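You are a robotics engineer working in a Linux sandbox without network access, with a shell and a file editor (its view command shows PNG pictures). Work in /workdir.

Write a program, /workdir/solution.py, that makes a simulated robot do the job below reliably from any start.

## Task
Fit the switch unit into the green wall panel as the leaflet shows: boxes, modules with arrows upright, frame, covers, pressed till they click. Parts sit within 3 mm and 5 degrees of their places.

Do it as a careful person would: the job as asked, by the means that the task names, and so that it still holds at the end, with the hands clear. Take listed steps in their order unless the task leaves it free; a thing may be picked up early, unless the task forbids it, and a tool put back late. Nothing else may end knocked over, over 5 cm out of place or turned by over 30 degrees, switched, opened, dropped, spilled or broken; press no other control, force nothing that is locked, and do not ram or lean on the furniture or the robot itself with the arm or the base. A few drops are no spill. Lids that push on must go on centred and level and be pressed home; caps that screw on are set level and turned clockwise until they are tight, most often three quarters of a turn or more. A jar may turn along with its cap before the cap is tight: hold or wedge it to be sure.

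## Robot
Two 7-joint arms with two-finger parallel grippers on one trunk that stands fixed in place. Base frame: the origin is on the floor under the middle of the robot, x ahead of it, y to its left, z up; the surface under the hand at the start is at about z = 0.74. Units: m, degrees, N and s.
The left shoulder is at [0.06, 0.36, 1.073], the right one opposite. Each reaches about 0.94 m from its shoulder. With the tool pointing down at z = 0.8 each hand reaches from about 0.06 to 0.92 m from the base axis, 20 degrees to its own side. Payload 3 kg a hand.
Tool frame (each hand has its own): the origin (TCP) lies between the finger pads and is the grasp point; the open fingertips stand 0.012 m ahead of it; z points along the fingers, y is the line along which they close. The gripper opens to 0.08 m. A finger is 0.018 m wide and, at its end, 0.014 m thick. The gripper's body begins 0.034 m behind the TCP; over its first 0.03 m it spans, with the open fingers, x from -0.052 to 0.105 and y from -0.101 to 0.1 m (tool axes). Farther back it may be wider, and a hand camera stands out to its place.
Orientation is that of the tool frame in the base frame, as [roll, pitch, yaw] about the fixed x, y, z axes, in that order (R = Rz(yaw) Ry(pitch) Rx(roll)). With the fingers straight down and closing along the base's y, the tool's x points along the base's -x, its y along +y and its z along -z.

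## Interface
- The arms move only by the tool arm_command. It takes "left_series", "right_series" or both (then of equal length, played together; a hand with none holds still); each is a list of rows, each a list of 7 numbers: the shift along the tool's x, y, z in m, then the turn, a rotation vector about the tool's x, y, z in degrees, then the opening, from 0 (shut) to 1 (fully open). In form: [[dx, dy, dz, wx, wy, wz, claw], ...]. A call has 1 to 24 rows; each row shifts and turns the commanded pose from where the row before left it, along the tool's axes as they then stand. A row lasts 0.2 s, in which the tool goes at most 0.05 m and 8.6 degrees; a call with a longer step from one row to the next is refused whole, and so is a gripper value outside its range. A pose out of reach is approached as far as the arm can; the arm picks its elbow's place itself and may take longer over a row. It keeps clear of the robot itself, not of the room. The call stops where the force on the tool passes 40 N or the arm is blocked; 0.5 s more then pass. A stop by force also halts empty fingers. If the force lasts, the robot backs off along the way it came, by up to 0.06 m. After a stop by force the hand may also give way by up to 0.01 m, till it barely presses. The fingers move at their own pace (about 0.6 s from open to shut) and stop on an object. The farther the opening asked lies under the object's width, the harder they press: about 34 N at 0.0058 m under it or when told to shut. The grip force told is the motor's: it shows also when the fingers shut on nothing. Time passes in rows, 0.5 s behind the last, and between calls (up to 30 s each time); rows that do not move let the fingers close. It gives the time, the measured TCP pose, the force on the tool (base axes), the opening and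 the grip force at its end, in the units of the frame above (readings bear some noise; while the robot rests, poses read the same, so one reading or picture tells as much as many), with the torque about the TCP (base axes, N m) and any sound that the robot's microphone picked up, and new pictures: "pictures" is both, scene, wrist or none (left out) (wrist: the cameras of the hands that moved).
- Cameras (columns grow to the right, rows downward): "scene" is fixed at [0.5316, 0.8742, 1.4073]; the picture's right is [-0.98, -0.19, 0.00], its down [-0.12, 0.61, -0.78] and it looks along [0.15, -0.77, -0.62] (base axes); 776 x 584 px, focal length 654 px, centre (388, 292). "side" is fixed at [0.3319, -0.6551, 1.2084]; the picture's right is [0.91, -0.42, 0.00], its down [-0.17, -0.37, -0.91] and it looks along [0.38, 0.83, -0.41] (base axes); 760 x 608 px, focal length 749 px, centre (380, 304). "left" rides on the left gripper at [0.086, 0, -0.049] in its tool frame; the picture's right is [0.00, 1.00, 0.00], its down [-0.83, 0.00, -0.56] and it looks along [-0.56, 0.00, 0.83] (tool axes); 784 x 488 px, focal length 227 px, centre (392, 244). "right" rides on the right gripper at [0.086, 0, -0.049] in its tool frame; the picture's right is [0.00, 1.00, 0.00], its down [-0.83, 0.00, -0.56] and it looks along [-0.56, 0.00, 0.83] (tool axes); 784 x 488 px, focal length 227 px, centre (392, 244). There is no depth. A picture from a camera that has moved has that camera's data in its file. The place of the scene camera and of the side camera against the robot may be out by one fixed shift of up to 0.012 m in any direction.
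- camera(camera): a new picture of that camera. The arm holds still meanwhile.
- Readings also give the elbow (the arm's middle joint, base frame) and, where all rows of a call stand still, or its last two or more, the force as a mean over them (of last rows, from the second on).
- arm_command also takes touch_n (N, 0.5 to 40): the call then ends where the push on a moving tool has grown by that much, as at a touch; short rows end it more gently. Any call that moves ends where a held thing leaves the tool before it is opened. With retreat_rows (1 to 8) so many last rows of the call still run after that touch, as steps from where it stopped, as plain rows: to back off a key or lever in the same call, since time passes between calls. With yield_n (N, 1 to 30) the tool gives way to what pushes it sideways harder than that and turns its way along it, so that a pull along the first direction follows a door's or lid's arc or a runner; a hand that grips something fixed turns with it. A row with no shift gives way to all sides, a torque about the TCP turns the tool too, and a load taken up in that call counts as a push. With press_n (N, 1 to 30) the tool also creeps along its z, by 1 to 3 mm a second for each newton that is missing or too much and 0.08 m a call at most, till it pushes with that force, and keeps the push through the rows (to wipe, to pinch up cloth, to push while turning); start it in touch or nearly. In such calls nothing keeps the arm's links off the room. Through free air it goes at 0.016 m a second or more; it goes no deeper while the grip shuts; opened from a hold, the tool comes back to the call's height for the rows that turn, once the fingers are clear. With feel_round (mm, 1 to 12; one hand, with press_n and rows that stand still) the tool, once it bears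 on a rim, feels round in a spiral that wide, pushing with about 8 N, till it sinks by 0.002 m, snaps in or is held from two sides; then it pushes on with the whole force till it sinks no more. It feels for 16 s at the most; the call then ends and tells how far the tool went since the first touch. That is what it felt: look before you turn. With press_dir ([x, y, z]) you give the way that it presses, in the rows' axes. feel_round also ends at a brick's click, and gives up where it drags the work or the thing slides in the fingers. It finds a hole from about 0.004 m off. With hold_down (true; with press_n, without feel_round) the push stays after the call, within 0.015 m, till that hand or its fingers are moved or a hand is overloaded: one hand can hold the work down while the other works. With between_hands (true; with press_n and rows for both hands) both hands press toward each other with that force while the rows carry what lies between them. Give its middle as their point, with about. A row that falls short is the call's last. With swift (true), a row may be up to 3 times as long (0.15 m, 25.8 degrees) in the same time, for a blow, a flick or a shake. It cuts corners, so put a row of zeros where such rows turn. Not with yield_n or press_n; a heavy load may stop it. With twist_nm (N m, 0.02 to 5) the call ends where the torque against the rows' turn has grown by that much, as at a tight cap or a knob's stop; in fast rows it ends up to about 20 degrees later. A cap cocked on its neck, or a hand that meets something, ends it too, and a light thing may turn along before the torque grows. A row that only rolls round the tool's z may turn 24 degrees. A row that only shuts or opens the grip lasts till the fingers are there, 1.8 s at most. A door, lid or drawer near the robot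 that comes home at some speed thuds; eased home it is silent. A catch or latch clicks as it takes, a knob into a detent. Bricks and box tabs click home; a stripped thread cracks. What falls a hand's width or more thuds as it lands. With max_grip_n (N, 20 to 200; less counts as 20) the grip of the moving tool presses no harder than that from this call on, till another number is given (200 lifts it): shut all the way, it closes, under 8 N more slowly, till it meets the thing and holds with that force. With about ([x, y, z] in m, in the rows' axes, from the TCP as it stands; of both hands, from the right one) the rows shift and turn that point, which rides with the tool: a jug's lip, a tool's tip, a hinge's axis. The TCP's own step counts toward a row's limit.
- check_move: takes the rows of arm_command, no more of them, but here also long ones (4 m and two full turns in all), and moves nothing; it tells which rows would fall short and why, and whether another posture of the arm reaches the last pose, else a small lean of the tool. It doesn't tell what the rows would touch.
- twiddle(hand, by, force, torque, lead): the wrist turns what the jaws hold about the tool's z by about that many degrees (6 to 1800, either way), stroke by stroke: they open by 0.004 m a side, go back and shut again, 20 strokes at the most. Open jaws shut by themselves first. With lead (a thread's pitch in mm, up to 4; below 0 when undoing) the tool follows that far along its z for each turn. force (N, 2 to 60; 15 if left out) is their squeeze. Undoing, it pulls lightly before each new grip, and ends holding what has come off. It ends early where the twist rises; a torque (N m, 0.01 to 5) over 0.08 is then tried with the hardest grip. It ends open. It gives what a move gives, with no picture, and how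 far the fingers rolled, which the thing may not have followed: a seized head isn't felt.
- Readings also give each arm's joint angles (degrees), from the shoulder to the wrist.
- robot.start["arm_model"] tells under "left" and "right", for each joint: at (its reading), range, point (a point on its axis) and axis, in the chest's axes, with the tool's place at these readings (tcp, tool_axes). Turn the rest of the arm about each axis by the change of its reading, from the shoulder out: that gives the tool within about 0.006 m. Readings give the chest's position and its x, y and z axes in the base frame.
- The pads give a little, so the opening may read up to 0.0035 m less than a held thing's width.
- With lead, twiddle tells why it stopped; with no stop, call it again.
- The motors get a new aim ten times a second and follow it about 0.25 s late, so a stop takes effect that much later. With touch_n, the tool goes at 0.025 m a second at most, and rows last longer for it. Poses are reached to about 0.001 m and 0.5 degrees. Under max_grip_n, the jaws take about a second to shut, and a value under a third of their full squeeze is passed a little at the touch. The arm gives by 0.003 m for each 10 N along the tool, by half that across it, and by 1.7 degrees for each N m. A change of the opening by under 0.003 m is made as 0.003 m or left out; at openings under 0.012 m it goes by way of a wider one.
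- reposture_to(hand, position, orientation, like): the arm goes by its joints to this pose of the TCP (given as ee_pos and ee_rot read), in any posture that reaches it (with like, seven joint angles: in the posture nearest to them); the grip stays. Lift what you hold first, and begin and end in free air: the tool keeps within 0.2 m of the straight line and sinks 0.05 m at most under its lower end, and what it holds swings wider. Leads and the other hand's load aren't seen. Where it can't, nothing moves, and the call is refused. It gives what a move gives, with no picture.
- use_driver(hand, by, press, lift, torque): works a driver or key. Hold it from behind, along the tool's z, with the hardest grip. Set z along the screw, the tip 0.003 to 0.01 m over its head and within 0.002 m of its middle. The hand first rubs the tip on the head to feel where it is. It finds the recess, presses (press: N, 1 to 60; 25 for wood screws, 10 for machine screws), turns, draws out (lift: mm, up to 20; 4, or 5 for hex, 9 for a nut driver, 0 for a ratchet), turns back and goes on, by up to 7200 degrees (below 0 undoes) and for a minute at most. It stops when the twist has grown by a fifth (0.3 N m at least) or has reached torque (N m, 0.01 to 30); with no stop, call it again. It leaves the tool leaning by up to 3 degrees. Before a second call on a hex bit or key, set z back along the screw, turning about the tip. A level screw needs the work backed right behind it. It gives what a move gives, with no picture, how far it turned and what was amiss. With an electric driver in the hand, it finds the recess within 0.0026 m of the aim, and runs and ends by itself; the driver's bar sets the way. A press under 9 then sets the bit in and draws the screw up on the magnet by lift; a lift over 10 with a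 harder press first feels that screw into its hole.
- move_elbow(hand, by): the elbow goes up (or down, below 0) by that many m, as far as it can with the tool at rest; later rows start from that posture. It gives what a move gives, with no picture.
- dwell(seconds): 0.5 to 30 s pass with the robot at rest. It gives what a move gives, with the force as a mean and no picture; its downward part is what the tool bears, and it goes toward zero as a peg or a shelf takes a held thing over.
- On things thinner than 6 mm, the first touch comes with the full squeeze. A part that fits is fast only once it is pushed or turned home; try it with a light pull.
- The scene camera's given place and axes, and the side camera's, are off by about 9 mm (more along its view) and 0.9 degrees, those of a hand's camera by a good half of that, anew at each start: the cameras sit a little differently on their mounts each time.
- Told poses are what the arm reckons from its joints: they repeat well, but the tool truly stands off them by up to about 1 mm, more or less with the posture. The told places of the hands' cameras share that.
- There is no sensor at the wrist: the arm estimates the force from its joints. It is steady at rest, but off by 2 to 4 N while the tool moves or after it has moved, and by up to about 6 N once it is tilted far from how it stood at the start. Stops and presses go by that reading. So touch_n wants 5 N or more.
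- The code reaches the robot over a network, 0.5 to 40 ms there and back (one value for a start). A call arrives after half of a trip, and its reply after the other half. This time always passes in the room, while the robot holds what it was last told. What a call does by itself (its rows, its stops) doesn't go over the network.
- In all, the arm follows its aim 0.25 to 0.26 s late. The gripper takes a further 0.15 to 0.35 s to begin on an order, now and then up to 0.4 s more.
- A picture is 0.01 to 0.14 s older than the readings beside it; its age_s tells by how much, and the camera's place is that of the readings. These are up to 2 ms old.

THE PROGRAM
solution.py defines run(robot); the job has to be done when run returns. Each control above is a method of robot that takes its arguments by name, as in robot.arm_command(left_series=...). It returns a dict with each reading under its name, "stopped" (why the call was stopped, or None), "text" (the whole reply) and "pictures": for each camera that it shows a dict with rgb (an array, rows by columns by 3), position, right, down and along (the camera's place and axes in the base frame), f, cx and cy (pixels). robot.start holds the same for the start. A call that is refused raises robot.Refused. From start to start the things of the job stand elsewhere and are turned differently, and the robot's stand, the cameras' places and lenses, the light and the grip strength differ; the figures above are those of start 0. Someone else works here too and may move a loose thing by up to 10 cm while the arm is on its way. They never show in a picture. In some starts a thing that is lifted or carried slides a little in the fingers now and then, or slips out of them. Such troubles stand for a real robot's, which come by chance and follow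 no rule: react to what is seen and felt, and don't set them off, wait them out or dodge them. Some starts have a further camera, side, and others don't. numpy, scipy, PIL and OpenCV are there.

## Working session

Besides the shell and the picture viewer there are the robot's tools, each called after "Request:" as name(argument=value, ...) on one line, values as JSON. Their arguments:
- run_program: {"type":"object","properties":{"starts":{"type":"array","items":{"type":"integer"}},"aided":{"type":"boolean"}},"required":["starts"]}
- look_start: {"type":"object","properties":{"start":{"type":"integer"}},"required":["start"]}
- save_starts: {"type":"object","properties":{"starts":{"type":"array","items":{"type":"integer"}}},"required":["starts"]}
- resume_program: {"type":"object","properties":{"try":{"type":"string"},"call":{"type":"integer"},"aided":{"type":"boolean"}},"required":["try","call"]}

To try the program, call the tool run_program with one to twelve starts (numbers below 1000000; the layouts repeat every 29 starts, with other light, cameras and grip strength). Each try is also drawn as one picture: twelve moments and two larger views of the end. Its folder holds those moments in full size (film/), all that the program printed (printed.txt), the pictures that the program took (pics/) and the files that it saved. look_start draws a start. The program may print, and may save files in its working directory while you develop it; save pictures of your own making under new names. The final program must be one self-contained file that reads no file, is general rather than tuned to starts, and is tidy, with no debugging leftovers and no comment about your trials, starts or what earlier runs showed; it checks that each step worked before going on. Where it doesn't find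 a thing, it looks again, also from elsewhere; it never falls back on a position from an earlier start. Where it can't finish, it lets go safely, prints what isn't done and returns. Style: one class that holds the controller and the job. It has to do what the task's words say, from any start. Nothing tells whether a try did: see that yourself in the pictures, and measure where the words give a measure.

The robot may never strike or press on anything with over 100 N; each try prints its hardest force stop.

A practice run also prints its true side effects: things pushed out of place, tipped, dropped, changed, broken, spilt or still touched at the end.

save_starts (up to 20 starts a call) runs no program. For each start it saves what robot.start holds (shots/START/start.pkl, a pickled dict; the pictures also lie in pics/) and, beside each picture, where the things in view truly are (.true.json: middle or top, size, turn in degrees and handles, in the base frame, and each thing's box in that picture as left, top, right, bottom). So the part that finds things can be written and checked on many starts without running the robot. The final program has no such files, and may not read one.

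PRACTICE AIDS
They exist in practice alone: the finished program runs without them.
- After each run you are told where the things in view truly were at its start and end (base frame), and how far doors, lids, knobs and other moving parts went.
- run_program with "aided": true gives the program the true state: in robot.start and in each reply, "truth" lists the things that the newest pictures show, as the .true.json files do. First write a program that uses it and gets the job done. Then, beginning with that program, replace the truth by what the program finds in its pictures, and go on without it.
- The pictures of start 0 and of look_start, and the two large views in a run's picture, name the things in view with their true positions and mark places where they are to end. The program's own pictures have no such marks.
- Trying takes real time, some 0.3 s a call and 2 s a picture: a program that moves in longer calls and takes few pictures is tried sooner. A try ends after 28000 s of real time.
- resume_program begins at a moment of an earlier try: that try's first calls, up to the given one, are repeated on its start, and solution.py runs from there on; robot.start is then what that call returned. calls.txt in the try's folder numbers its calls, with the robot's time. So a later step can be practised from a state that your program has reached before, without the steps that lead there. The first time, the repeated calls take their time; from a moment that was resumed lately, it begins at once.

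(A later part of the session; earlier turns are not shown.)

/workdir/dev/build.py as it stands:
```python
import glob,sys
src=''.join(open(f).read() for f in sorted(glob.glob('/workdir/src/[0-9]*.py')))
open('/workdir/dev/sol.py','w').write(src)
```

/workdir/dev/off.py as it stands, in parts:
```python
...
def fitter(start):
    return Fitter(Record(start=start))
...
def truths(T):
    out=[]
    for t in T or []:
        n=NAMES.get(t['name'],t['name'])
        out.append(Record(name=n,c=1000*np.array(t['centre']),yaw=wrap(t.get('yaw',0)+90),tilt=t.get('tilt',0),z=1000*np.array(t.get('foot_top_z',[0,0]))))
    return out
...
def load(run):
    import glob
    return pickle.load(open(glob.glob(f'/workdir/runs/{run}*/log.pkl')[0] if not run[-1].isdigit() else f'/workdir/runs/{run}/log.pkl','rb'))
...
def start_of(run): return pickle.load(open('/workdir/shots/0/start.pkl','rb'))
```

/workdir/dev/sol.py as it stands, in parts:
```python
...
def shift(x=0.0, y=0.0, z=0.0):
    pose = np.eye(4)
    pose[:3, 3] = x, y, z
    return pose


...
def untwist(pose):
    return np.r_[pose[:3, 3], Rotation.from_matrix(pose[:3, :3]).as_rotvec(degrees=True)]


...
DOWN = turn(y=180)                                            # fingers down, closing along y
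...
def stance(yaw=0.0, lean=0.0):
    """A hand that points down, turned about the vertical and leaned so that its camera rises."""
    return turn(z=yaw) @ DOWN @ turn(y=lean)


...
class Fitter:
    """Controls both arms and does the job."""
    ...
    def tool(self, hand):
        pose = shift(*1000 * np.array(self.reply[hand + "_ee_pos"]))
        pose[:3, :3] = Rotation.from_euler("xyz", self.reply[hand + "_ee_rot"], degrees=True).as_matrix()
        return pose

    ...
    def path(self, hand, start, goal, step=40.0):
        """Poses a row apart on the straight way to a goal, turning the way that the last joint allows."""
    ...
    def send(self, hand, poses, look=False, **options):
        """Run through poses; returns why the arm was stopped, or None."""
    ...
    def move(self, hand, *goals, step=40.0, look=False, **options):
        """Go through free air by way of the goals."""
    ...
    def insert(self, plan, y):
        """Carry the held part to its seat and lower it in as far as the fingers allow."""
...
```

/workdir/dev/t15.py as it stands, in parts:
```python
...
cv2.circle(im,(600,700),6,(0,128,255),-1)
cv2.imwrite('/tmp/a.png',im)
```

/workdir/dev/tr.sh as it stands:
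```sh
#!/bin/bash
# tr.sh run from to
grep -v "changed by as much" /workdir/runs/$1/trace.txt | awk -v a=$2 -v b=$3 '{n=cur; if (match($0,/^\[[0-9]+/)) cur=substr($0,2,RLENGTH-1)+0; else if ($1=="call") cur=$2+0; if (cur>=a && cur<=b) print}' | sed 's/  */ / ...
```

```bash
cd /workdir; dev/tr.sh 012_start3 228 270; echo; dev/tr.sh 012_start21 68 74;echo; dev/tr.sh 012_start21 222 252; echo; dev/tr.sh 012_start18 195 360 150| grep -v "feel miss [01]\."
```

```text
[228 428s] push False F [-14.9 9.2 34.7] z 856.4
[229 430s] seat rocker cover ('0.2 -0.7 5.7 -0.3 0.9 -0.4', 0.7)
[231 433s] feel miss 18.4 0.2 -0.2 18.3 F [-0.7 0.9 0.3]
 call 241 t 440.1 | the force on the tool passed its limit at 41 N (the readings are from after the ['heard: pop']
[241 440s] push False F [-0.5 0.5 0.2] z 856.8
 call 242 t 441.6 | ['heard: snap']
[242 442s] seat rocker cover ('-0.6 0.6 0.4 -0.0 0.7 1.4', 0.7)
[242 442s] PLAN knob cover 0.0 right (90, 0) lean 0 cost 3 gape 70 
[245 453s] confirm True knob cover 0.9 788.2 -317.6 764.3 yaw 16.5 tilt 0.6
[247 456s] feel miss 1.1 -0.1 -0.5 0.9 F [0. 1.5 0.5]
[249 458s] fetched op 54.1
[250 461s] held m0.8 in tool -0.4 -0.0 3.6 | on panel -0.9 0.9 42.2 -0.3 -0.1 0.5 | panel m0.7 652.7 -1.3 816.5 -0.0 0.3 -0.0
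[251 463s] held m0.8 in tool -0.3 -0.1 3.7 | on panel 0.6 -0.4 32.7 -0.5 0.5 0.1 | panel m0.7 652.5 -1.1 816.3 -0.0 0.2 0.0
[252 464s] held m0.8 in tool -0.3 -0.1 3.7 | on panel -0.4 -0.0 32.5 -0.0 -0.3 -0.0 | panel m0.7 652.5 -1.1 816.3 -0.1 0.3 -0.0
[254 466s] feel miss 0.7 0.5 0.2 0.3 F [ 0.7 -0.6 2. ]
[256 469s] seat knob cover ('1.0 1.9 2.2 -2.1 1.2 0.0', 0.7)
[259 474s] feel miss 12.5 0.3 -0.4 12.5 F [ 1.3 -2.3 0.7]
 call 263 t 476.7 | ['heard: snap']
[263 477s] push True F [-1.1 -6.3 17.6] z 857.5
[264 478s] seat knob cover ('-0.2 2.3 1.2 2.6 0.0 0.1', 0.6)

[68 190s] fetched op 66.9
[69 193s] held m0.9 in tool 0.0 0.0 -11.4 | on panel 0.8 -70.8 63.5 -0.2 0.0 -29.9 | panel m0.9 699.3 -0.1 815.4 0.0 -0.0 0.2
[70 195s] held m0.9 in tool 0.0 0.1 -11.4 | on panel -0.1 -71.2 50.9 -0.2 0.0 -29.9 | panel m0.9 699.2 -0.1 815.1 0.0 -0.1 0.2
 call 72 t 197.6 | the force on the tool passed its limit at 40 N (the readings are from after the []
[72 198s] feel miss 0.4 -0.2 0.1 -0.1 F [ 2.5 -1.3 -1.2]
[74 200s] seat box ('0.2 -0.4 1.1 0.0 0.3 0.0', 0.9)

[223 496s] feel miss 0.6 0.0 -0.3 -0.4 F [2.8 0.2 0.7]
[225 498s] fetched op 54.19999999999996
[226 503s] held m0.7 in tool 0.1 0.0 2.6 | on panel -1.4 72.4 44.6 -0.4 -1.2 0.1 | panel m0.7 699.5 -1.3 815.4 0.0 0.0 0.0
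[227 505s] held m0.7 in tool 0.5 0.2 2.3 | on panel 0.7 70.3 32.8 -0.0 -0.5 0.1 | panel m0.7 699.6 -1.2 815.2 0.0 0.0 0.1
[228 506s] held m0.7 in tool 0.5 0.2 2.2 | on panel 0.1 70.9 33.1 0.2 0.2 -0.1 | panel m0.7 699.6 -1.0 815.4 0.0 0.0 0.1
[230 508s] feel miss 1.3 -0.0 0.6 1.2 F [2.3 1. 2. ]
[232 511s] seat rocker cover ('-1.3 1.6 0.8 -0.3 0.9 0.5', 0.7)
[235 515s] feel miss 13.1 0.2 0.0 13.0 F [2.2 1.1 0. ]
 call 240 t 518.8 | ['heard: snap']
[240 519s] push True F [-3. 4.9 19. ] z 850.1
[241 520s] seat rocker cover ('-0.3 0.0 -0.2 0.2 0.7 -0.2', 0.8)
[241 520s] PLAN knob cover 0.0 right (90, 0) lean 0 cost 8 gape 70 
[244 532s] confirm True knob cover 1.0 696.9 -220.9 763.3 yaw 24.2 tilt 1.2
[246 535s] feel miss 0.4 -0.3 -0.0 -0.1 F [ 0.5 -0.3 -0.2]
[248 538s] fetched op 54.4
[249 540s] held m0.8 in tool 0.7 -0.0 2.6 | on panel -0.1 -0.9 44.5 -1.1 -0.7 -0.3 | panel m0.7 695.7 4.4 815.3 -0.1 0.3 1.6
[250 542s] held m0.8 in tool 0.8 -0.1 2.6 | on panel -0.1 -0.7 32.4 -0.1 0.1 -0.2 | panel m0.7 695.9 4.6 815.2 -0.1 0.2 1.5
[252 544s] feel miss 1.4 0.5 -0.2 1.3 F [ 1.2 -1.8 1.3]

[196 405s] feel miss 2.3 0.0 0.4 2.2 F [-2.3 0.4 2.9]
[198 409s] seat socket cover ('-0.3 -0.3 1.6 -0.0 -0.2 -0.2', 0.9)
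[201 413s] feel miss 6.8 0.8 -0.6 6.7 F [ 0.4 0.5 -0.1]
 call 206 t 416.9 | ['heard: snap']
[206 417s] push True F [-5. 5. 19.6] z 846.3
[207 418s] seat socket cover ('-0.4 -0.3 0.3 -0.1 -0.3 -0.3', 0.9)
[207 418s] PLAN rocker cover 71.0 left (0, 0) lean 0 cost 3 gape 70 
[209 424s] confirm True rocker cover 1.0 740.1 305.0 764.4 yaw -129.5 tilt 0.8
[213 429s] fetched op 54.30000000000004
 call 214 t 431.8 | the held thing left the tool; the commanded pose is now the measured one ['heard: thud']
Trying again: the left hand was stopped: the held thing left the tool; the commanded pose is now the measured one.
[218 439s] seat rocker cover None
[218 439s] PLAN rocker cover 71.0 left (0, 0) lean 0 cost 3 gape 70 
[220 449s] confirm True rocker cover 1.0 689.1 213.8 764.4 yaw -92.4 tilt 0.8
[224 454s] fetched op 54.30000000000004
[225 458s] held m0.7 in tool -1.7 0.1 2.7 | on panel 2.0 71.2 44.2 -0.0 -0.2 -0.3 | panel m0.6 601.0 0.6 816.9 -0.0 0.2 -0.3
[226 460s] held m0.7 in tool -1.7 0.1 2.5 | on panel 0.4 71.1 32.6 -0.2 -0.1 0.1 | panel m0.6 600.9 0.6 817.1 -0.2 0.1 -0.4
[230 464s] seat rocker cover ('-0.0 -0.7 0.2 0.7 -0.8 0.8', 0.8)
[233 469s] feel miss 11.3 0.3 -0.1 11.3 F [0.1 0.3 1.7]
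 call 236 t 471.0 | ['heard: snap']
[236 471s] push True F [-4.8 4.2 14.1] z 850.0
[237 472s] seat rocker cover ('0.0 -0.2 -0.9 0.6 -0.5 1.4', 0.7)
[237 472s] PLAN knob cover 0.0 right (90, 0) lean 0 cost 3 gape 70 
[240 481s] confirm True knob cover 0.8 705.2 -323.8 764.9 yaw -3.0 tilt 0.8
[244 487s] fetched op 54.19999999999996
[245 490s] held m0.8 in tool 0.3 0.2 3.6 | on panel -1.4 0.6 43.4 -0.7 -0.2 -0.3 | panel m0.7 602.0 0.3 816.8 0.0 0.1 0.5
[246 492s] held m0.8 in tool 0.3 0.2 3.7 | on panel 0.5 -0.0 32.3 -0.3 -0.1 -0.6 | panel m0.7 601.9 0.3 816.8 -0.0 -0.0 0.6
[248 494s] feel miss 2.2 0.5 0.2 2.0 F [ 0.3 0.9 -0.3]
[250 497s] seat knob cover None
Trying again: the knob cover is not in its seat.
[254 505s] seat knob cover None
[254 505s] PLAN knob cover 0.0 right (90, 0) lean 15 cost 25 gape 70 
[256 515s] confirm False knob cover 0.0 551.3 -410.6 767.2 yaw 2.1 tilt 46.9
[260 528s] survey ('right', ['cover'], 0, 250) ['knob cover 0.3 976,-228,758 y4 t17']
[266 551s] survey ('left', ['cover'], 0, 250) ['knob cover 0.3 976,-228,758 y4 t17']
[271 573s] survey ('right', ['cover'], 0, 0) ['knob cover 0.4 557,-416,765 y59 t40']
[271 573s] PLAN knob cover 0.0 right (0, 0) lean 20 cost 67 gape 70 
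[273 587s] confirm False knob cover 0.0 557.0 -416.0 764.5 yaw 58.5 tilt 40.3
[277 598s] survey ('right', ['cover'], 0, 250) ['knob cover 0.3 972,-228,759 y4 t16']
[282 620s] survey ('left', ['cover'], 0, 250) ['knob cover 0.5 909,413,770 y80 t34']
[282 620s] PLAN knob cover 0.0 left (180, 0) lean 20 cost 45 gape 70 
[284 632s] confirm False knob cover 0.0 909.0 413.1 769.8 yaw 79.7 tilt 33.8
[288 645s] survey ('left', ['cover'], 0, 250) ['knob cover 0.2 893,414,769 y-0 t39']
[293 666s] survey ('right', ['cover'], 0, 250) ['knob cover 0.2 893,414,769 y-0 t39']
[298 688s] survey ('left', ['cover'], 0, 0) ['knob cover 0.2 893,414,769 y-0 t39']
[303 710s] survey ('right', ['cover'], 0, 0) ['knob cover 0.5 614,-203,756 y7 t9']
Trying again: there is no way to take the knob cover.
[306 747s] seat knob cover None
[306 747s] PLAN knob cover 0.0 right (90, 0) lean 10 cost 22 gape 70 
[308 757s] confirm False knob cover 0.0 557.4 -411.1 766.8 yaw 0.8 tilt 46.8
[312 769s] survey ('right', ['cover'], 0, 250) ['knob cover 0.0 557,-411,767 y1 t47']
[317 790s] survey ('left', ['cover'], 0, 250) ['knob cover 0.3 966,420,766 y60 t3']
[322 813s] survey ('right', ['cover'], 0, 0) ['knob cover 0.3 966,420,766 y60 t3']
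[327 836s] survey ('left', ['cover'], 0, 0) ['knob cover 0.4 809,-419,761 y9 t15']
[332 860s] survey ('right', ['cover'], -130, 150) ['knob cover 0.4 664,-137,830 y3 t11']
[337 882s] survey ('left', ['cover'], -130, 150) ['knob cover 0.4 874,122,766 y8 t17']
Trying again: there is no way to take the knob cover.
[340 911s] seat knob cover ('-0.0 -2.4 2.5 -0.1 -1.9 0.0', 0.7)
[340 911s] seat knob cover ('-0.0 -2.4 2.6 -0.0 -1.8 0.0', 0.7)
[343 916s] feel miss 12.3 0.0 0.0 12.3 F [-0.6 0.5 -0.9]
 call 347 t 919.1 | ['heard: snap']
[347 919s] push True F [-8.1 5.8 16.3] z 857.7
[348 921s] seat knob cover ('0.1 -0.3 -0.2 -0.3 0.0 -0.2', 0.8)
```

```bash
cd /workdir/dev; cat > t18.py <<'E'
from off import *
import sys
for run in sys.argv[1:]:
    L=load(run); last=None; print(run)
    for e in L:
        T=[t for t in truths(e['truth']) if t.name in('panel','dimmer module')]
        st=pickle.loads(e['state'])
        T=[t for t in T if t.name=='panel' or any(p.name==t.name for p in st['fitted'])]
        if T and (last is None or norm(T[0].c[:2]-last)>1.9):
            last=T[0].c[:2]; print('  ',e['call'],e['tag'],e['hand'],T[0].name,T[0].c,T[0].yaw,'prev',prev if last is not None and 'prev' in dir() else '')
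        if T: prev=(e['call'],e['tag'])
    print('   last',e['call'])
E
python3 t18.py 012_start3 012_start18 012_start21 012_start27; tail -12 ../runs/012_start3/calls.txt
```

```text
012_start3
   1 calibrate right panel [650.   0. 784.] 0.0 prev 
   217 press left dimmer module [652.   0. 811.] 0.0 prev (203, 'release')
   256 release right dimmer module [654.   3. 810.] 0.0 prev (252, 'insert')
   264 press right dimmer module [659.   9. 810.] 0.0 prev (256, 'release')
   last 264
012_start18
   1 calibrate right panel [600.   0. 784.] 0.0 prev (264, 'press')
   207 press left dimmer module [602.   0. 811.] 1.0 prev (198, 'release')
   250 release right dimmer module [604.  -2. 811.] 1.0 prev (246, 'insert')
   254  right dimmer module [613. -10. 811.] 1.0 prev (250, 'release')
   256 fetch right dimmer module [625. -20. 811.] 1.0 prev (254, '')
   258 survey right dimmer module [632. -27. 811.] 1.0 prev (256, 'fetch')
   260 survey right dimmer module [640. -34. 811.] 1.0 prev (258, 'survey')
   264 survey left dimmer module [646. -39. 811.] 1.0 prev (260, 'survey')
   271 survey right dimmer module [646. -41. 811.] 1.0 prev (269, 'survey')
   280 survey left dimmer module [646. -43. 811.] 1.0 prev (277, 'survey')
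   291 survey right dimmer module [646. -45. 811.] 1.0 prev (288, 'survey')
   301 survey right dimmer module [647. -47. 811.] 2.0 prev (298, 'survey')
   306  right dimmer module [647. -49. 811.] 2.0 prev (303, 'survey')
   317 survey left dimmer module [647. -51. 811.] 2.0 prev (315, 'survey')
   325 survey left dimmer module [648. -53. 811.] 3.0 prev (322, 'survey')
   335 survey left dimmer module [648. -55. 811.] 3.0 prev (332, 'survey')
   340  left dimmer module [648. -57. 811.] 3.0 prev (337, 'survey')
   last 348
012_start21
   1 calibrate right panel [700.   0. 784.] 0.0 prev (348, 'press')
   232 release left dimmer module [698.   1. 811.] 0.0 prev (228, 'insert')
   241 press left dimmer module [696.   4. 811.] 1.0 prev (232, 'release')
   last 264
012_start27
   1 calibrate right panel [650.  50. 784.] 0.0 prev (264, 'press')
   150 release right dimmer module [652.  51. 811.] 0.0 prev (140, 'insert')
   last 264
254 466.2 s arm_command
255 467.7 s arm_command
256 469.2 s arm_command
257 471.5 s arm_command
258 472.6 s arm_command
259 473.9 s arm_command
260 474.6 s arm_command
261 475.3 s arm_command
262 476.0 s arm_command
263 476.7 s arm_command
264 478.2 s arm_command
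265 482.1 s arm_command
```

View /workdir/runs/012_start3/film.png

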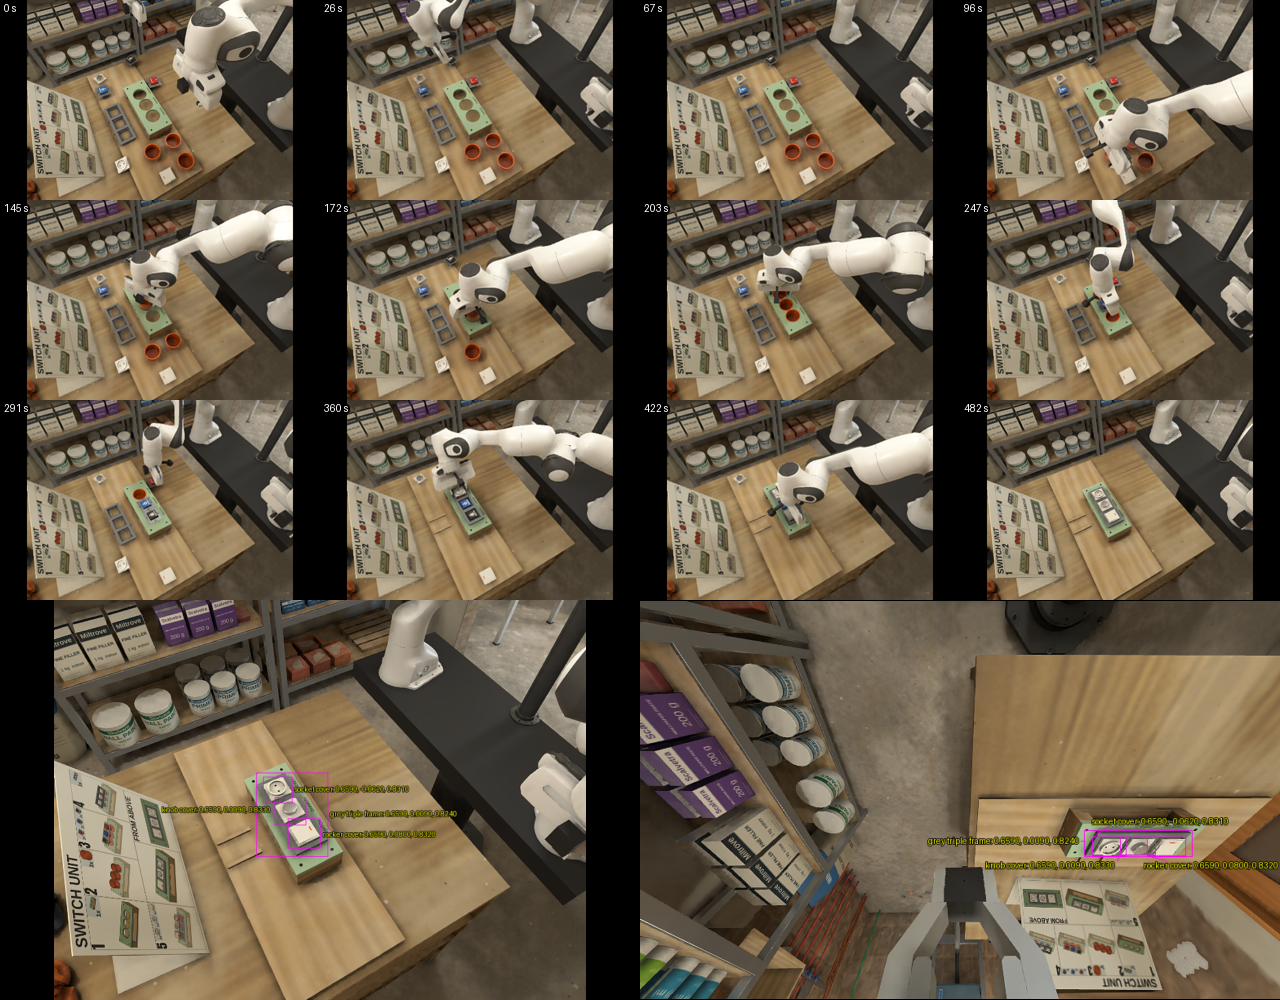

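```bash
cd /workdir/dev; ./tr.sh 012_start3 183 229; cat > t11.py <<'E'
from off import *
ims=[]
for run,cs in (('012_start3',(203,217,229,242,264)),('012_start18',(250,))):
    L=load(run); F=fitter(start_of(run))
    for e in L:
        if e['call'] in cs:
            print(e['call'],[(t.name[:6],t.c.tolist(),t.tilt,t.yaw) for t in truths(e['truth']) if 'cover' in t.name or 'module' in t.name or t.name=='frame'])
            im=np.asarray(e['pic']['rgb'])[...,::-1][120:340,240:545]; im=cv2.resize(im,None,fx=2.1,fy=2.1,interpolation=cv2.INTER_CUBIC); cv2.putText(im,str(e['call']),(5,25),0,.9,(0,0,255),2); ims.append(im)
cv2.imwrite('/tmp/a.png',np.vstack([np.hstack(ims[:3]),np.hstack(ims[3:6])]))
E
python3 t11.py | sed 's/\.0//g'
```

```text
[184 377s] feel miss 8.3 -0.0 0.2 8.3 F [ 0.2 -0.5 -2.4]
 call 188 t 379.7 | ['heard: snap']
[188 380s] push True F [-5. 3.9 13.8] z 846.6
[189 381s] seat socket cover ('-0.5 0.2 0.3 -0.2 -0.2 -0.1', 0.9)
[189 381s] PLAN rocker cover 71.0 left (180, 0) lean 0 cost 3 gape 70 
[191 386s] confirm True rocker cover 1.0 718.3 330.2 763.1 yaw 178.7 tilt 0.5
[193 389s] feel miss 0.5 0.4 0.3 -0.0 F [-1. -0.5 -0.3]
[195 392s] fetched op 54.4
[197 398s] held m0.7 in tool 0.1 -0.0 3.1 | on panel 0.8 71.5 43.1 0.1 -1.1 -0.0 | panel m0.6 651.6 -0.3 815.5 -0.0 0.1 0.2
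[198 400s] held m0.7 in tool 0.3 -0.0 3.0 | on panel 0.5 69.8 32.8 -0.1 -0.2 0.0 | panel m0.6 651.5 -0.3 815.6 0.0 0.2 0.2
[199 401s] held m0.7 in tool 0.2 -0.0 3.0 | on panel 0.1 71.3 31.7 -0.0 -0.2 -0.0 | panel m0.6 651.6 -0.2 815.6 0.0 0.1 0.2
[201 403s] feel miss 2.4 0.9 -1.3 1.7 F [ 0. -0.5 1.6]
[203 406s] seat rocker cover ('0.7 -0.5 5.9 0.0 1.3 -0.3', 0.7)
[206 410s] feel miss 18.2 0.7 0.0 18.2 F [-0.7 -0.6 -0.6]
[216 417s] push False F [-12. 8.7 34.4] z 856.3
[217 419s] seat rocker cover ('0.3 -0.7 5.6 -0.2 1.3 -0.4', 0.8)
[219 422s] feel miss 18.1 -0.3 -0.3 18.1 F [-0.6 0.4 0.9]
[228 428s] push False F [-14.9 9.2 34.7] z 856.4
[229 430s] seat rocker cover ('0.2 -0.7 5.7 -0.3 0.9 -0.4', 0.7)
203 [('frame', [651, 0, 824], 0, 0), ('switch', [651, 71, 811], 0, 0), ('rocker', [653, 70, 837], 0, 0), ('dimmer', [651, 0, 811], 0, 0), ('knob c', [788, -317, 764], 0, -74), ('socket', [651, -71, 811], 0, 0), ('socket', [651, -71, 831], 0, 0)]
217 [('frame', [652, 0, 824], 0, 0), ('switch', [652, 71, 811], 0, 0), ('rocker', [653, 69, 837], 0, 0), ('dimmer', [652, 0, 811], 0, 0), ('knob c', [788, -317, 764], 0, -74), ('socket', [652, -71, 811], 0, 0), ('socket', [652, -71, 831], 0, 0)]
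229 [('frame', [652, 0, 824], 0, 0), ('switch', [652, 71, 811], 0, 0), ('rocker', [653, 69, 837], 0, -1), ('dimmer', [652, 0, 811], 0, 0), ('knob c', [788, -317, 764], 0, -74), ('socket', [652, -71, 811], 0, 0), ('socket', [652, -71, 831], 0, 0)]
242 [('frame', [652, 0, 824], 0, 0), ('switch', [652, 70, 811], 0, 0), ('rocker', [652, 71, 832], 0, 1), ('dimmer', [652, -1, 810], 0, 0), ('knob c', [789, -317, 764], 0, -74), ('socket', [652, -72, 811], 0, 0), ('socket', [652, -72, 831], 0, 0)]
264 [('frame', [659, 9, 824], 0, 0), ('switch', [659, 80, 811], 0, -1), ('rocker', [659, 80, 832], 0, 0), ('dimmer', [659, 9, 810], 0, 0), ('knob c', [659, 9, 833], 0, -90), ('socket', [659, -62, 811], 0, 0), ('socket', [659, -62, 831], 0, -1)]
250 [('frame', [604, -3, 824], 0, 0), ('switch', [604, 69, 811], 0, 0), ('rocker', [604, 69, 830], 0, 1), ('dimmer', [604, -2, 811], 0, 1), ('knob c', [606, -4, 836], 4, -180), ('socket', [604, -73, 811], 0, 0), ('socket', [604, -73, 831], 0, -1)]
```

View /tmp/a.png

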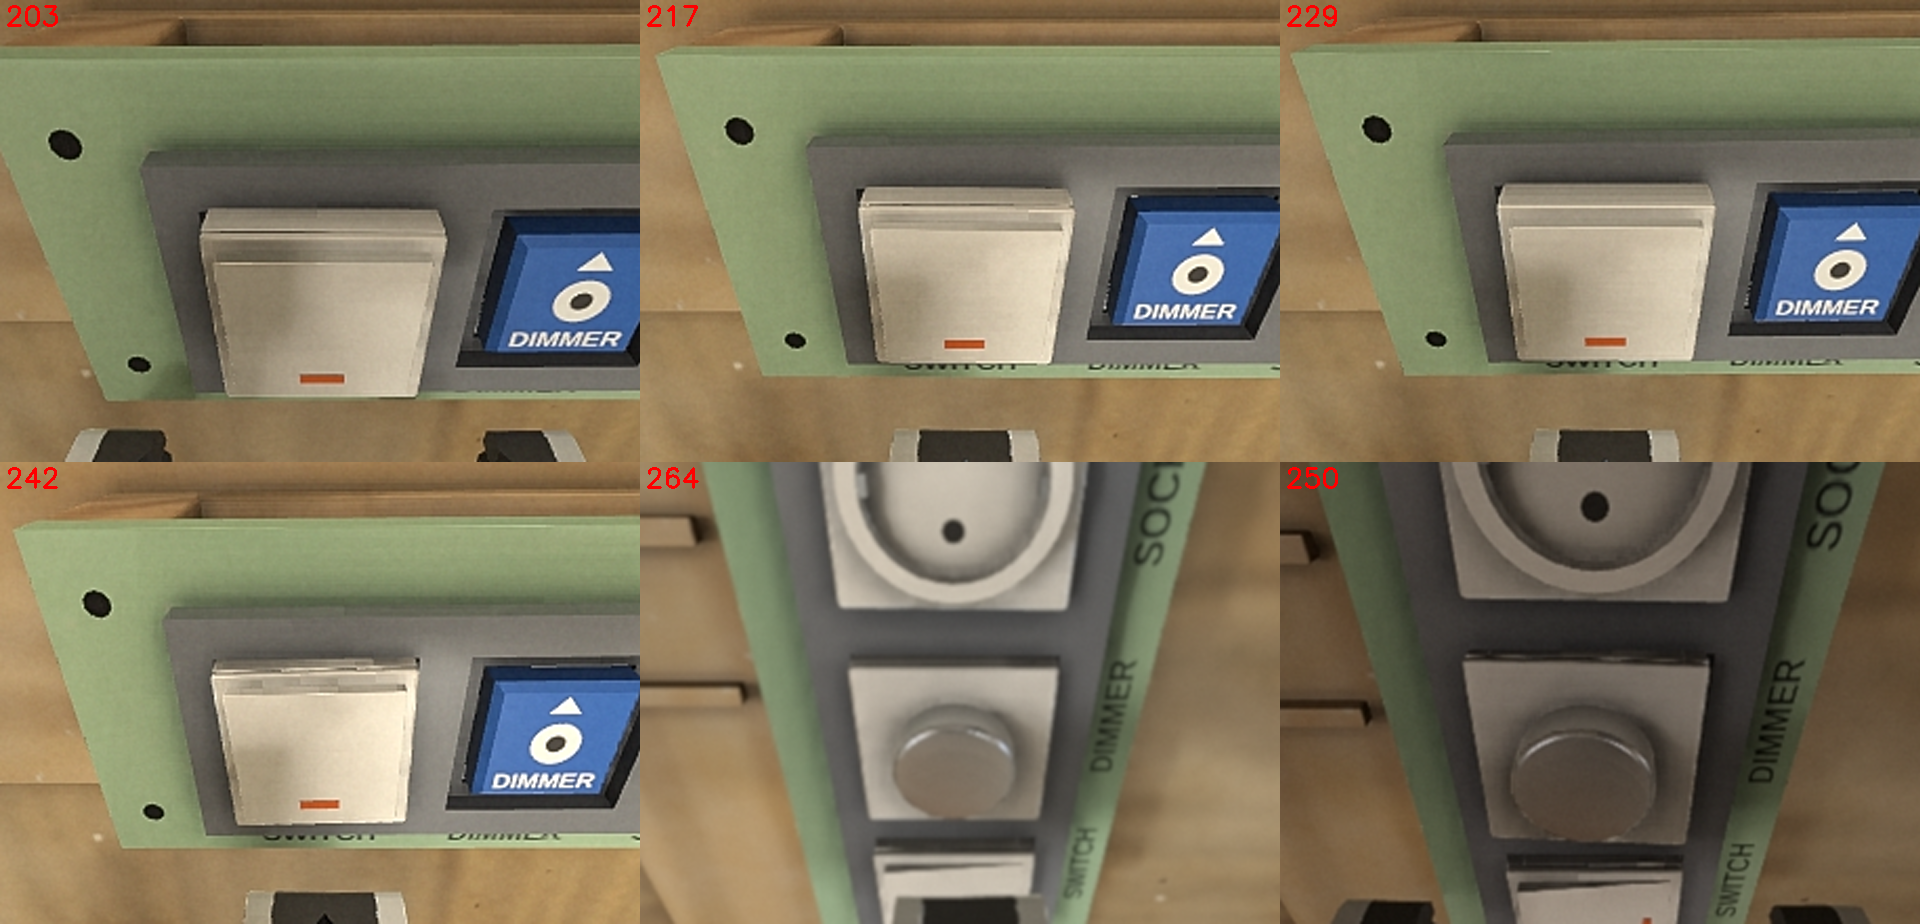

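```bash
cd /workdir; cp solution.py dev/solution_wrapper.py; cat solution.py; cat > solution.py <<'E'
import sys; sys.path.insert(0,'/workdir/dev')
from sol import *
np.set_printoptions(precision=2,suppress=True,linewidth=200)
def run(robot):
    F=Fitter(robot); h='left'; out=open('exp.txt','w')
    F.move('right',shift(390,-430,1100)@DOWN)
    base=shift(640,70,900)@stance(0,0)
    F.move(h,shift(z=100)@base,base)
    def go(label,d,rows=1,extra=0,**o):
        t0=F.tool(h); a=F.aim[h]
        F.send(h,[shift(*np.array(d)*min(1,(i+1)/rows))@a for i in range(rows+extra)],**o)
        print(label,d,'moved',(F.tool(h)-t0)[:3,3],'err',(F.tool(h)-F.aim[h])[:3,3],untwist(inv(F.aim[h])@F.tool(h))[3:],file=out)
    for d in [(0,0,0),(.5,0,0),(.5,0,0),(.5,0,0),(-.5,0,0),(-.5,0,0),(-.5,0,0),(0,.5,0),(0,.5,0),(0,-.5,0),(0,-.5,0),(0,-.5,0),(1,1,0),(-1,-1,0),(0,0,0)]: go('s',d)
    for d in [(0,0,-7),(0,0,-7),(0,0,14),(0,0,-7),(.6,-.6,0),(0,0,-7),(0,0,14)]: go('t',d,3,touch_n=6)
    for d in [(0,0,-7),(.6,-.6,0),(0,0,-7),(0,0,14)]: go('x',d,3,4)
    for d in [(0,0,-2),(-.5,.5,-2),(-.5,.5,-2),(.5,-.5,-2),(0,0,-2),(0,0,-2)]: go('z',d)
E
```

```text
import sys; sys.path.insert(0,'/workdir/dev')
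from tracer import run
```

Request:
run_program(starts=[3], aided=true)

```text
start 3: the program ran to its end; ended at 34 s after 34 calls; force stops 0; side effects: none; picture: runs/013_start3/film.png
truly, at the start (base frame, m): grey triple frame middle [0.8, 0.0, 0.764], turned -90.0 degrees; orange cavity box middle [0.625, 0.217, 0.775], turned -90.0 degrees; orange cavity box middle [0.625, 0.32, 0.775], turned -90.0 degrees; orange cavity box middle [0.73, 0.217, 0.775], turned -90.0 degrees; black switch module middle [0.579, -0.35, 0.772], turned 107.0 degrees; rocker cover middle [0.718, 0.33, 0.761], turned 88.0 degrees; blue dimmer module middle [0.803, -0.212, 0.772], turned 88.0 degrees; knob cover middle [0.788, -0.317, 0.764], turned -164.0 degrees; red socket module middle [0.532, -0.145, 0.76], turned 81.0 degrees; socket cover middle [0.867, 0.193, 0.757], turned 175.0 degrees; green wall panel middle [0.65, 0.0, 0.784], turned -90.0 degrees; switch kit board middle [0.71, 0.0, 0.75], turned -90.0 degrees
truly, at the end (base frame, m): grey triple frame middle [0.8, 0.0, 0.764], turned -90.0 degrees; orange cavity box middle [0.625, 0.217, 0.775], turned -90.0 degrees; orange cavity box middle [0.625, 0.32, 0.775], turned -90.0 degrees; orange cavity box middle [0.73, 0.217, 0.775], turned -90.0 degrees; black switch module middle [0.579, -0.35, 0.772], turned 107.0 degrees; rocker cover middle [0.718, 0.33, 0.761], turned 88.0 degrees; blue dimmer module middle [0.803, -0.212, 0.772], turned 88.0 degrees; knob cover middle [0.788, -0.317, 0.764], turned -164.0 degrees; red socket module middle [0.532, -0.145, 0.76], turned 81.0 degrees; socket cover middle [0.867, 0.193, 0.757], turned 175.0 degrees; green wall panel middle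 [0.65, 0.0, 0.784], turned -90.0 degrees; switch kit board middle [0.71, 0.0, 0.75], turned -90.0 degrees; switch unit leaflet middle [1.032, -0.018, 0.873], turned -95.0 degrees
```

```bash
cd /workdir; cat runs/013_start3/exp.txt; cp dev/solution_wrapper.py solution.py
```

```text
s (0, 0, 0) moved [-0.1  0.2 -0.1] err [ 0.    0.35 -0.05] [-0.05 -0.   -0.1 ]
s (0.5, 0, 0) moved [ 1.  -0.4  0. ] err [ 0.5  -0.05 -0.05] [-0.05 -0.   -0.1 ]
s (0.5, 0, 0) moved [0.1 0.  0. ] err [ 0.1  -0.05 -0.05] [-0.05 -0.   -0.1 ]
s (0.5, 0, 0) moved [ 0.7 -0.7  0. ] err [ 0.3  -0.75 -0.05] [-0.05 -0.   -0.1 ]
s (-0.5, 0, 0) moved [-1.   0.5 -0.1] err [-0.2  -0.25 -0.15] [0.05 0.   0.  ]
s (-0.5, 0, 0) moved [0.1 0.1 0.1] err [ 0.4  -0.15 -0.05] [-0.05 -0.   -0.1 ]
s (-0.5, 0, 0) moved [ 0.   0.  -0.1] err [ 0.9  -0.15 -0.15] [-0.05 -0.   -0.1 ]
s (0, 0.5, 0) moved [-0.6  0.4 -0.1] err [ 0.3  -0.25 -0.25] [ 0.05 -0.   -0.1 ]
s (0, 0.5, 0) moved [-0.1  0.1  0. ] err [ 0.2  -0.65 -0.25] [-0.05 -0.   -0.1 ]
s (0, -0.5, 0) moved [0. 0. 0.] err [ 0.2  -0.15 -0.25] [-0.05 -0.   -0.1 ]
s (0, -0.5, 0) moved [0. 0. 0.] err [ 0.2   0.35 -0.25] [-0.05 -0.   -0.1 ]
s (0, -0.5, 0) moved [ 0.1 -1.4  0.1] err [ 0.3  -0.55 -0.15] [-0.05  0.    0.  ]
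s (1, 1, 0) moved [0.7 1.2 0. ] err [ 0.   -0.35 -0.15] [ 0.05 -0.   -0.1 ]
s (-1, -1, 0) moved [-0.5 -1.1 -0.3] err [ 0.5  -0.45 -0.45] [-0.05  0.    0.  ]
s (0, 0, 0) moved [0. 0. 0.] err [ 0.5  -0.45 -0.45] [-0.05  0.    0.  ]
t (0, 0, -7) moved [ 0.3  0.  -5.8] err [ 0.8  -0.45  0.75] [-0.05 -0.   -0.1 ]
t (0, 0, -7) moved [-0.1  0.3 -7.3] err [ 0.7  -0.15  0.45] [-0.05 -0.   -0.1 ]
t (0, 0, 14) moved [-0.1  0.  13.7] err [ 0.6  -0.15  0.15] [-0.05 -0.   -0.1 ]
t (0, 0, -7) moved [ 0.3 -0.1 -6.4] err [ 0.9  -0.25  0.75] [-0.05 -0.   -0.1 ]
t (0.6, -0.6, 0) moved [-0.7 -1.   0. ] err [-0.4  -0.65  0.75] [-0.05  0.    0.  ]
t (0, 0, -7) moved [ 0.   0.3 -7.5] err [-0.4  -0.35  0.25] [-0.05 -0.   -0.1 ]
t (0, 0, 14) moved [ 0.8 -0.3 14.6] err [ 0.4  -0.65  0.85] [-0.05 -0.   -0.1 ]
x (0, 0, -7) moved [ 0.2  0.1 -7.2] err [ 0.6  -0.55  0.65] [-0.05 -0.   -0.1 ]
x (0.6, -0.6, 0) moved [0. 0. 0.] err [-0.    0.05  0.65] [ 0.05 -0.   -0.1 ]
x (0, 0, -7) moved [ 0.3 -0.2 -6.7] err [ 0.3  -0.15  0.95] [-0.05 -0.   -0.1 ]
x (0, 0, 14) moved [ 0.2  0.1 13.6] err [ 0.5  -0.05  0.55] [-0.05 -0.   -0.1 ]
z (0, 0, -2) moved [-0.1  0.  -1.5] err [ 0.4  -0.05  1.05] [-0.05 -0.   -0.1 ]
z (-0.5, 0.5, -2) moved [-0.7  0.6 -2. ] err [0.2  0.05 1.05] [ 0.05 -0.   -0.1 ]
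z (-0.5, 0.5, -2) moved [ 0.  -0.2 -1.9] err [ 0.7  -0.65  1.15] [-0.05 -0.   -0.1 ]
z (0.5, -0.5, -2) moved [ 0.   0.3 -2. ] err [0.2  0.15 1.15] [-0.05 -0.   -0.1 ]
z (0, 0, -2) moved [ 0.1 -0.1 -2.6] err [0.3  0.05 0.55] [-0.05 -0.   -0.1 ]
z (0, 0, -2) moved [ 0.  -0.2 -1.3] err [ 0.3  -0.15  1.25] [-0.05 -0.   -0.1 ]
```

```bash
cd /workdir/dev; ./tr.sh 012_start6 108 175 190| grep -v "feel miss [01]\."; echo; ./tr.sh 012_start27 150 215 150 | grep -v "feel miss [01]\."; echo; ./tr.sh 012_start16 165 185
```

```text
[108 252s] fetched op 41.2
 call 109 t 257.1 | the held thing left the tool; the commanded pose is now the measured one []
Trying again: the left hand was stopped: the held thing left the tool; the commanded pose is now the measured one.
[114 268s] seat switch module None
[117 279s] survey ('left', ['module'], 0, 250) ['frame 0.8 800,150,768 y0 t0', 'knob cover 0.8 636,-182,765 y33 t1', 'socket cover 0.8 864,312,759 y81 t16', 'socket module 0.8 531,216,766 y1
[122 300s] survey ('right', ['module'], 0, 250) ['frame 0.8 800,150,768 y0 t0', 'knob cover 0.8 636,-182,765 y33 t1', 'socket cover 0.8 864,312,759 y81 t16', 'socket module 0.8 531,216,766 y
[127 320s] survey ('left', ['module'], 0, 0) ['frame 0.8 800,150,768 y0 t0', 'knob cover 0.8 636,-182,765 y33 t1', 'socket cover 0.8 864,312,759 y81 t16', 'socket module 0.8 531,216,766 y162
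[132 344s] survey ('right', ['module'], 0, 0) ['frame 0.8 800,150,768 y0 t0', 'knob cover 0.8 636,-182,765 y33 t1', 'socket cover 0.8 864,312,759 y81 t16', 'socket module 0.8 531,216,766 y16
[137 364s] survey ('left', ['module'], -130, 150) ['frame 0.8 800,150,768 y0 t0', 'knob cover 0.8 636,-182,765 y33 t1', 'socket cover 0.8 864,312,759 y81 t16', 'socket module 0.8 531,216,766
[142 385s] survey ('right', ['module'], -130, 150) ['frame 0.8 800,150,768 y0 t0', 'knob cover 0.8 636,-182,765 y33 t1', 'socket cover 0.8 864,312,759 y81 t16', 'socket module 0.8 531,216,76
Trying again: the left hand fell short of its goal.
[150 412s] seat switch module None
[153 424s] survey ('left', ['module'], 0, 250) ['frame 0.8 800,150,768 y0 t0', 'knob cover 0.8 636,-182,765 y33 t1', 'socket cover 0.8 864,312,759 y81 t16', 'socket module 0.8 531,216,766 y1
[158 445s] survey ('right', ['module'], 0, 250) ['frame 0.8 800,150,768 y0 t0', 'knob cover 0.8 636,-182,765 y33 t1', 'socket cover 0.8 864,312,759 y81 t16', 'socket module 0.8 531,216,766 y
[163 466s] survey ('left', ['module'], 0, 0) ['frame 0.8 800,150,768 y0 t0', 'knob cover 0.8 636,-182,765 y33 t1', 'socket cover 0.8 864,312,759 y81 t16', 'socket module 0.8 531,216,766 y162
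[168 489s] survey ('right', ['module'], 0, 0) ['frame 0.8 800,150,768 y0 t0', 'knob cover 0.8 636,-182,765 y33 t1', 'socket cover 0.8 864,312,759 y81 t16', 'socket module 0.8 531,216,766 y16
[173 510s] survey ('left', ['module'], -130, 150) ['frame 0.8 800,150,768 y0 t0', 'knob cover 0.8 636,-182,765 y33 t1', 'socket cover 0.8 864,312,759 y81 t16', 'socket module 0.8 531,216,766

[150 322s] seat socket module ('-0.9 -0.5 -0.7 0.1 0.3 -0.2', 0.7)
[150 322s] PLAN frame 0.0 left (180, 35.5) lean 5 cost 9 gape 26 
[154 336s] confirm True frame 1.1 800.8 50.3 769.6 yaw 0.3 tilt 0.3
[158 341s] fetched op 13.2
[159 343s] held m0.8 in tool -1.2 35.5 6.7 | on panel -1.7 -0.1 39.2 -0.1 0.0 -0.4 | panel m0.7 652.3 51.3 816.7 0.1 0.1 0.4
[160 344s] held m0.8 in tool -1.1 35.5 6.7 | on panel 0.4 0.1 28.2 0.1 -0.3 0.1 | panel m0.7 652.4 51.2 816.7 0.1 0.0 0.5
[164 349s] seat frame ('-0.3 -0.1 -0.1 -0.0 -0.0 -0.3', 0.8)
[164 349s] PLAN socket cover -71.0 left (180, 0) lean 25 cost 68 gape 70 
[166 355s] confirm True socket cover 0.8 857.3 237.8 763.2 yaw 133.8 tilt 16.0
[170 361s] fetched op 54.5
[171 364s] held m0.6 in tool 4.4 0.6 6.0 | on panel 0.4 -70.8 43.8 3.2 8.7 179.6 | panel m0.7 650.6 51.5 816.1 -0.2 -0.1 0.4
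[172 367s] held m0.7 in tool 4.9 1.4 5.9 | on panel -0.3 -69.6 31.5 0.0 0.9 179.2 | panel m0.7 650.7 51.5 816.3 -0.2 -0.2 0.3
[173 368s] held m0.7 in tool 5.1 1.6 5.8 | on panel -0.7 -70.9 32.1 0.3 -0.4 179.4 | panel m0.7 650.6 51.4 816.3 -0.2 -0.1 0.3
[175 370s] feel miss 6.6 0.5 0.3 6.5 F [-0.8 1. 0.6]
[176 372s] held m0.6 in tool 3.3 1.4 5.8 | on panel 1.1 -71.8 46.3 0.2 -0.4 -179.7 | panel m0.7 650.9 51.2 816.4 -0.2 -0.1 0.3
[177 373s] held m0.6 in tool 1.9 0.3 -0.8 | on panel -1.5 -72.0 38.5 -11.9 -0.2 -178.3 | panel m0.6 650.6 51.3 816.2 -0.2 -0.2 0.3
[178 376s] held m0.7 in tool 9.0 0.8 7.7 | on panel -1.3 -69.4 23.7 -10.6 0.1 -178.8 | panel m0.7 650.9 50.9 816.1 -0.1 -0.2 0.4
[179 378s] held m0.7 in tool 8.6 0.5 7.9 | on panel 0.8 -71.3 30.3 0.4 0.0 -179.9 | panel m0.7 650.7 50.8 815.9 -0.1 -0.1 0.3
[181 380s] feel miss 9.1 0.5 0.5 9.0 F [-1. 0.2 1.3]
[182 382s] held m0.7 in tool 7.4 0.7 7.0 | on panel -0.4 -72.0 46.4 0.4 -0.1 -179.8 | panel m0.7 650.9 50.9 815.9 -0.2 -0.2 0.2
[183 383s] held m0.7 in tool 7.3 -0.8 6.8 | on panel -0.1 -71.8 32.0 -0.9 -0.1 179.9 | panel m0.7 650.8 50.6 815.8 -0.2 -0.1 0.3
[184 384s] held m0.7 in tool 7.3 -0.6 6.7 | on panel 0.0 -70.4 32.6 0.1 -0.1 179.8 | panel m0.7 650.8 50.4 815.9 -0.2 -0.2 0.3
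[186 387s] feel miss 7.7 0.2 -0.0 7.7 F [-1.6 0.3 2.2]
[187 388s] held m0.7 in tool 7.8 -1.7 4.1 | on panel -2.8 -73.3 46.6 -2.6 -0.0 -179.3 | panel m0.7 651.1 51.3 815.8 -0.2 -0.2 0.2
[188 390s] held m0.7 in tool 7.9 -1.7 4.1 | on panel 0.2 -70.9 32.3 0.0 -0.6 -179.8 | panel m0.8 651.1 51.0 815.9 -0.2 -0.1 0.3
[190 392s] feel miss 6.0 -0.5 -0.1 5.9 F [ 0. -0.4 2.9]
Trying again: the socket cover does not go into its seat.
[193 399s] feel miss 12.8 -0.7 0.3 12.7 F [-7.2 11.6 20.2]
[197 409s] seat socket cover None
[197 409s] PLAN socket cover -71.0 left (180, 0) lean 0 cost 2 gape 70 
[199 419s] confirm True socket cover 1.0 463.1 44.2 753.0 yaw 90.9 tilt 0.4
[203 425s] fetched op 54.30000000000004
[204 429s] held m0.7 in tool 1.1 0.1 2.4 | on panel -1.3 -71.3 45.6 -0.3 0.2 -179.9 | panel m0.7 650.9 51.5 816.8 -0.1 -0.1 0.4
[205 431s] held m0.7 in tool 1.2 0.1 2.4 | on panel -0.3 -70.9 32.5 -0.2 0.3 179.8 | panel m0.7 650.8 51.2 816.7 -0.0 -0.0 0.5
[207 433s] feel miss 2.4 0.7 -0.1 2.2 F [-2.5 -0.1 3.9]
[209 436s] seat socket cover None
Trying again: the socket cover is not in its seat.
[213 442s] seat socket cover ('-0.8 -0.3 3.3 0.2 -4.9 -0.0', 0.8)
[213 442s] seat socket cover ('-0.8 -0.3 3.3 0.2 -4.9 -0.0', 0.8)

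[168 363s] seat socket cover None
[171 377s] survey ('left', ['cover'], 0, 250) ['knob cover 0.8 769,-187,765 y74 t1', 'socket cover 0.7 863,332,761 y93 t18', 'rocker cover 0.6 730,465,764 y-1 t2']
Trying again: there is no way to take the socket cover.
[174 399s] seat socket cover None
[177 413s] survey ('left', ['cover'], 0, 250) ['knob cover 0.8 769,-187,765 y74 t1', 'socket cover 0.7 863,332,761 y92 t18', 'rocker cover 0.6 730,465,764 y0 t2']
Trying again: there is no way to take the socket cover.
[180 434s] seat socket cover None
[183 448s] survey ('left', ['cover'], 0, 250) ['knob cover 0.8 769,-187,765 y74 t1', 'socket cover 0.7 863,333,761 y93 t18', 'rocker cover 0.6 730,466,764 y-0 t1']
Trying again: there is no way to take the socket cover.
```

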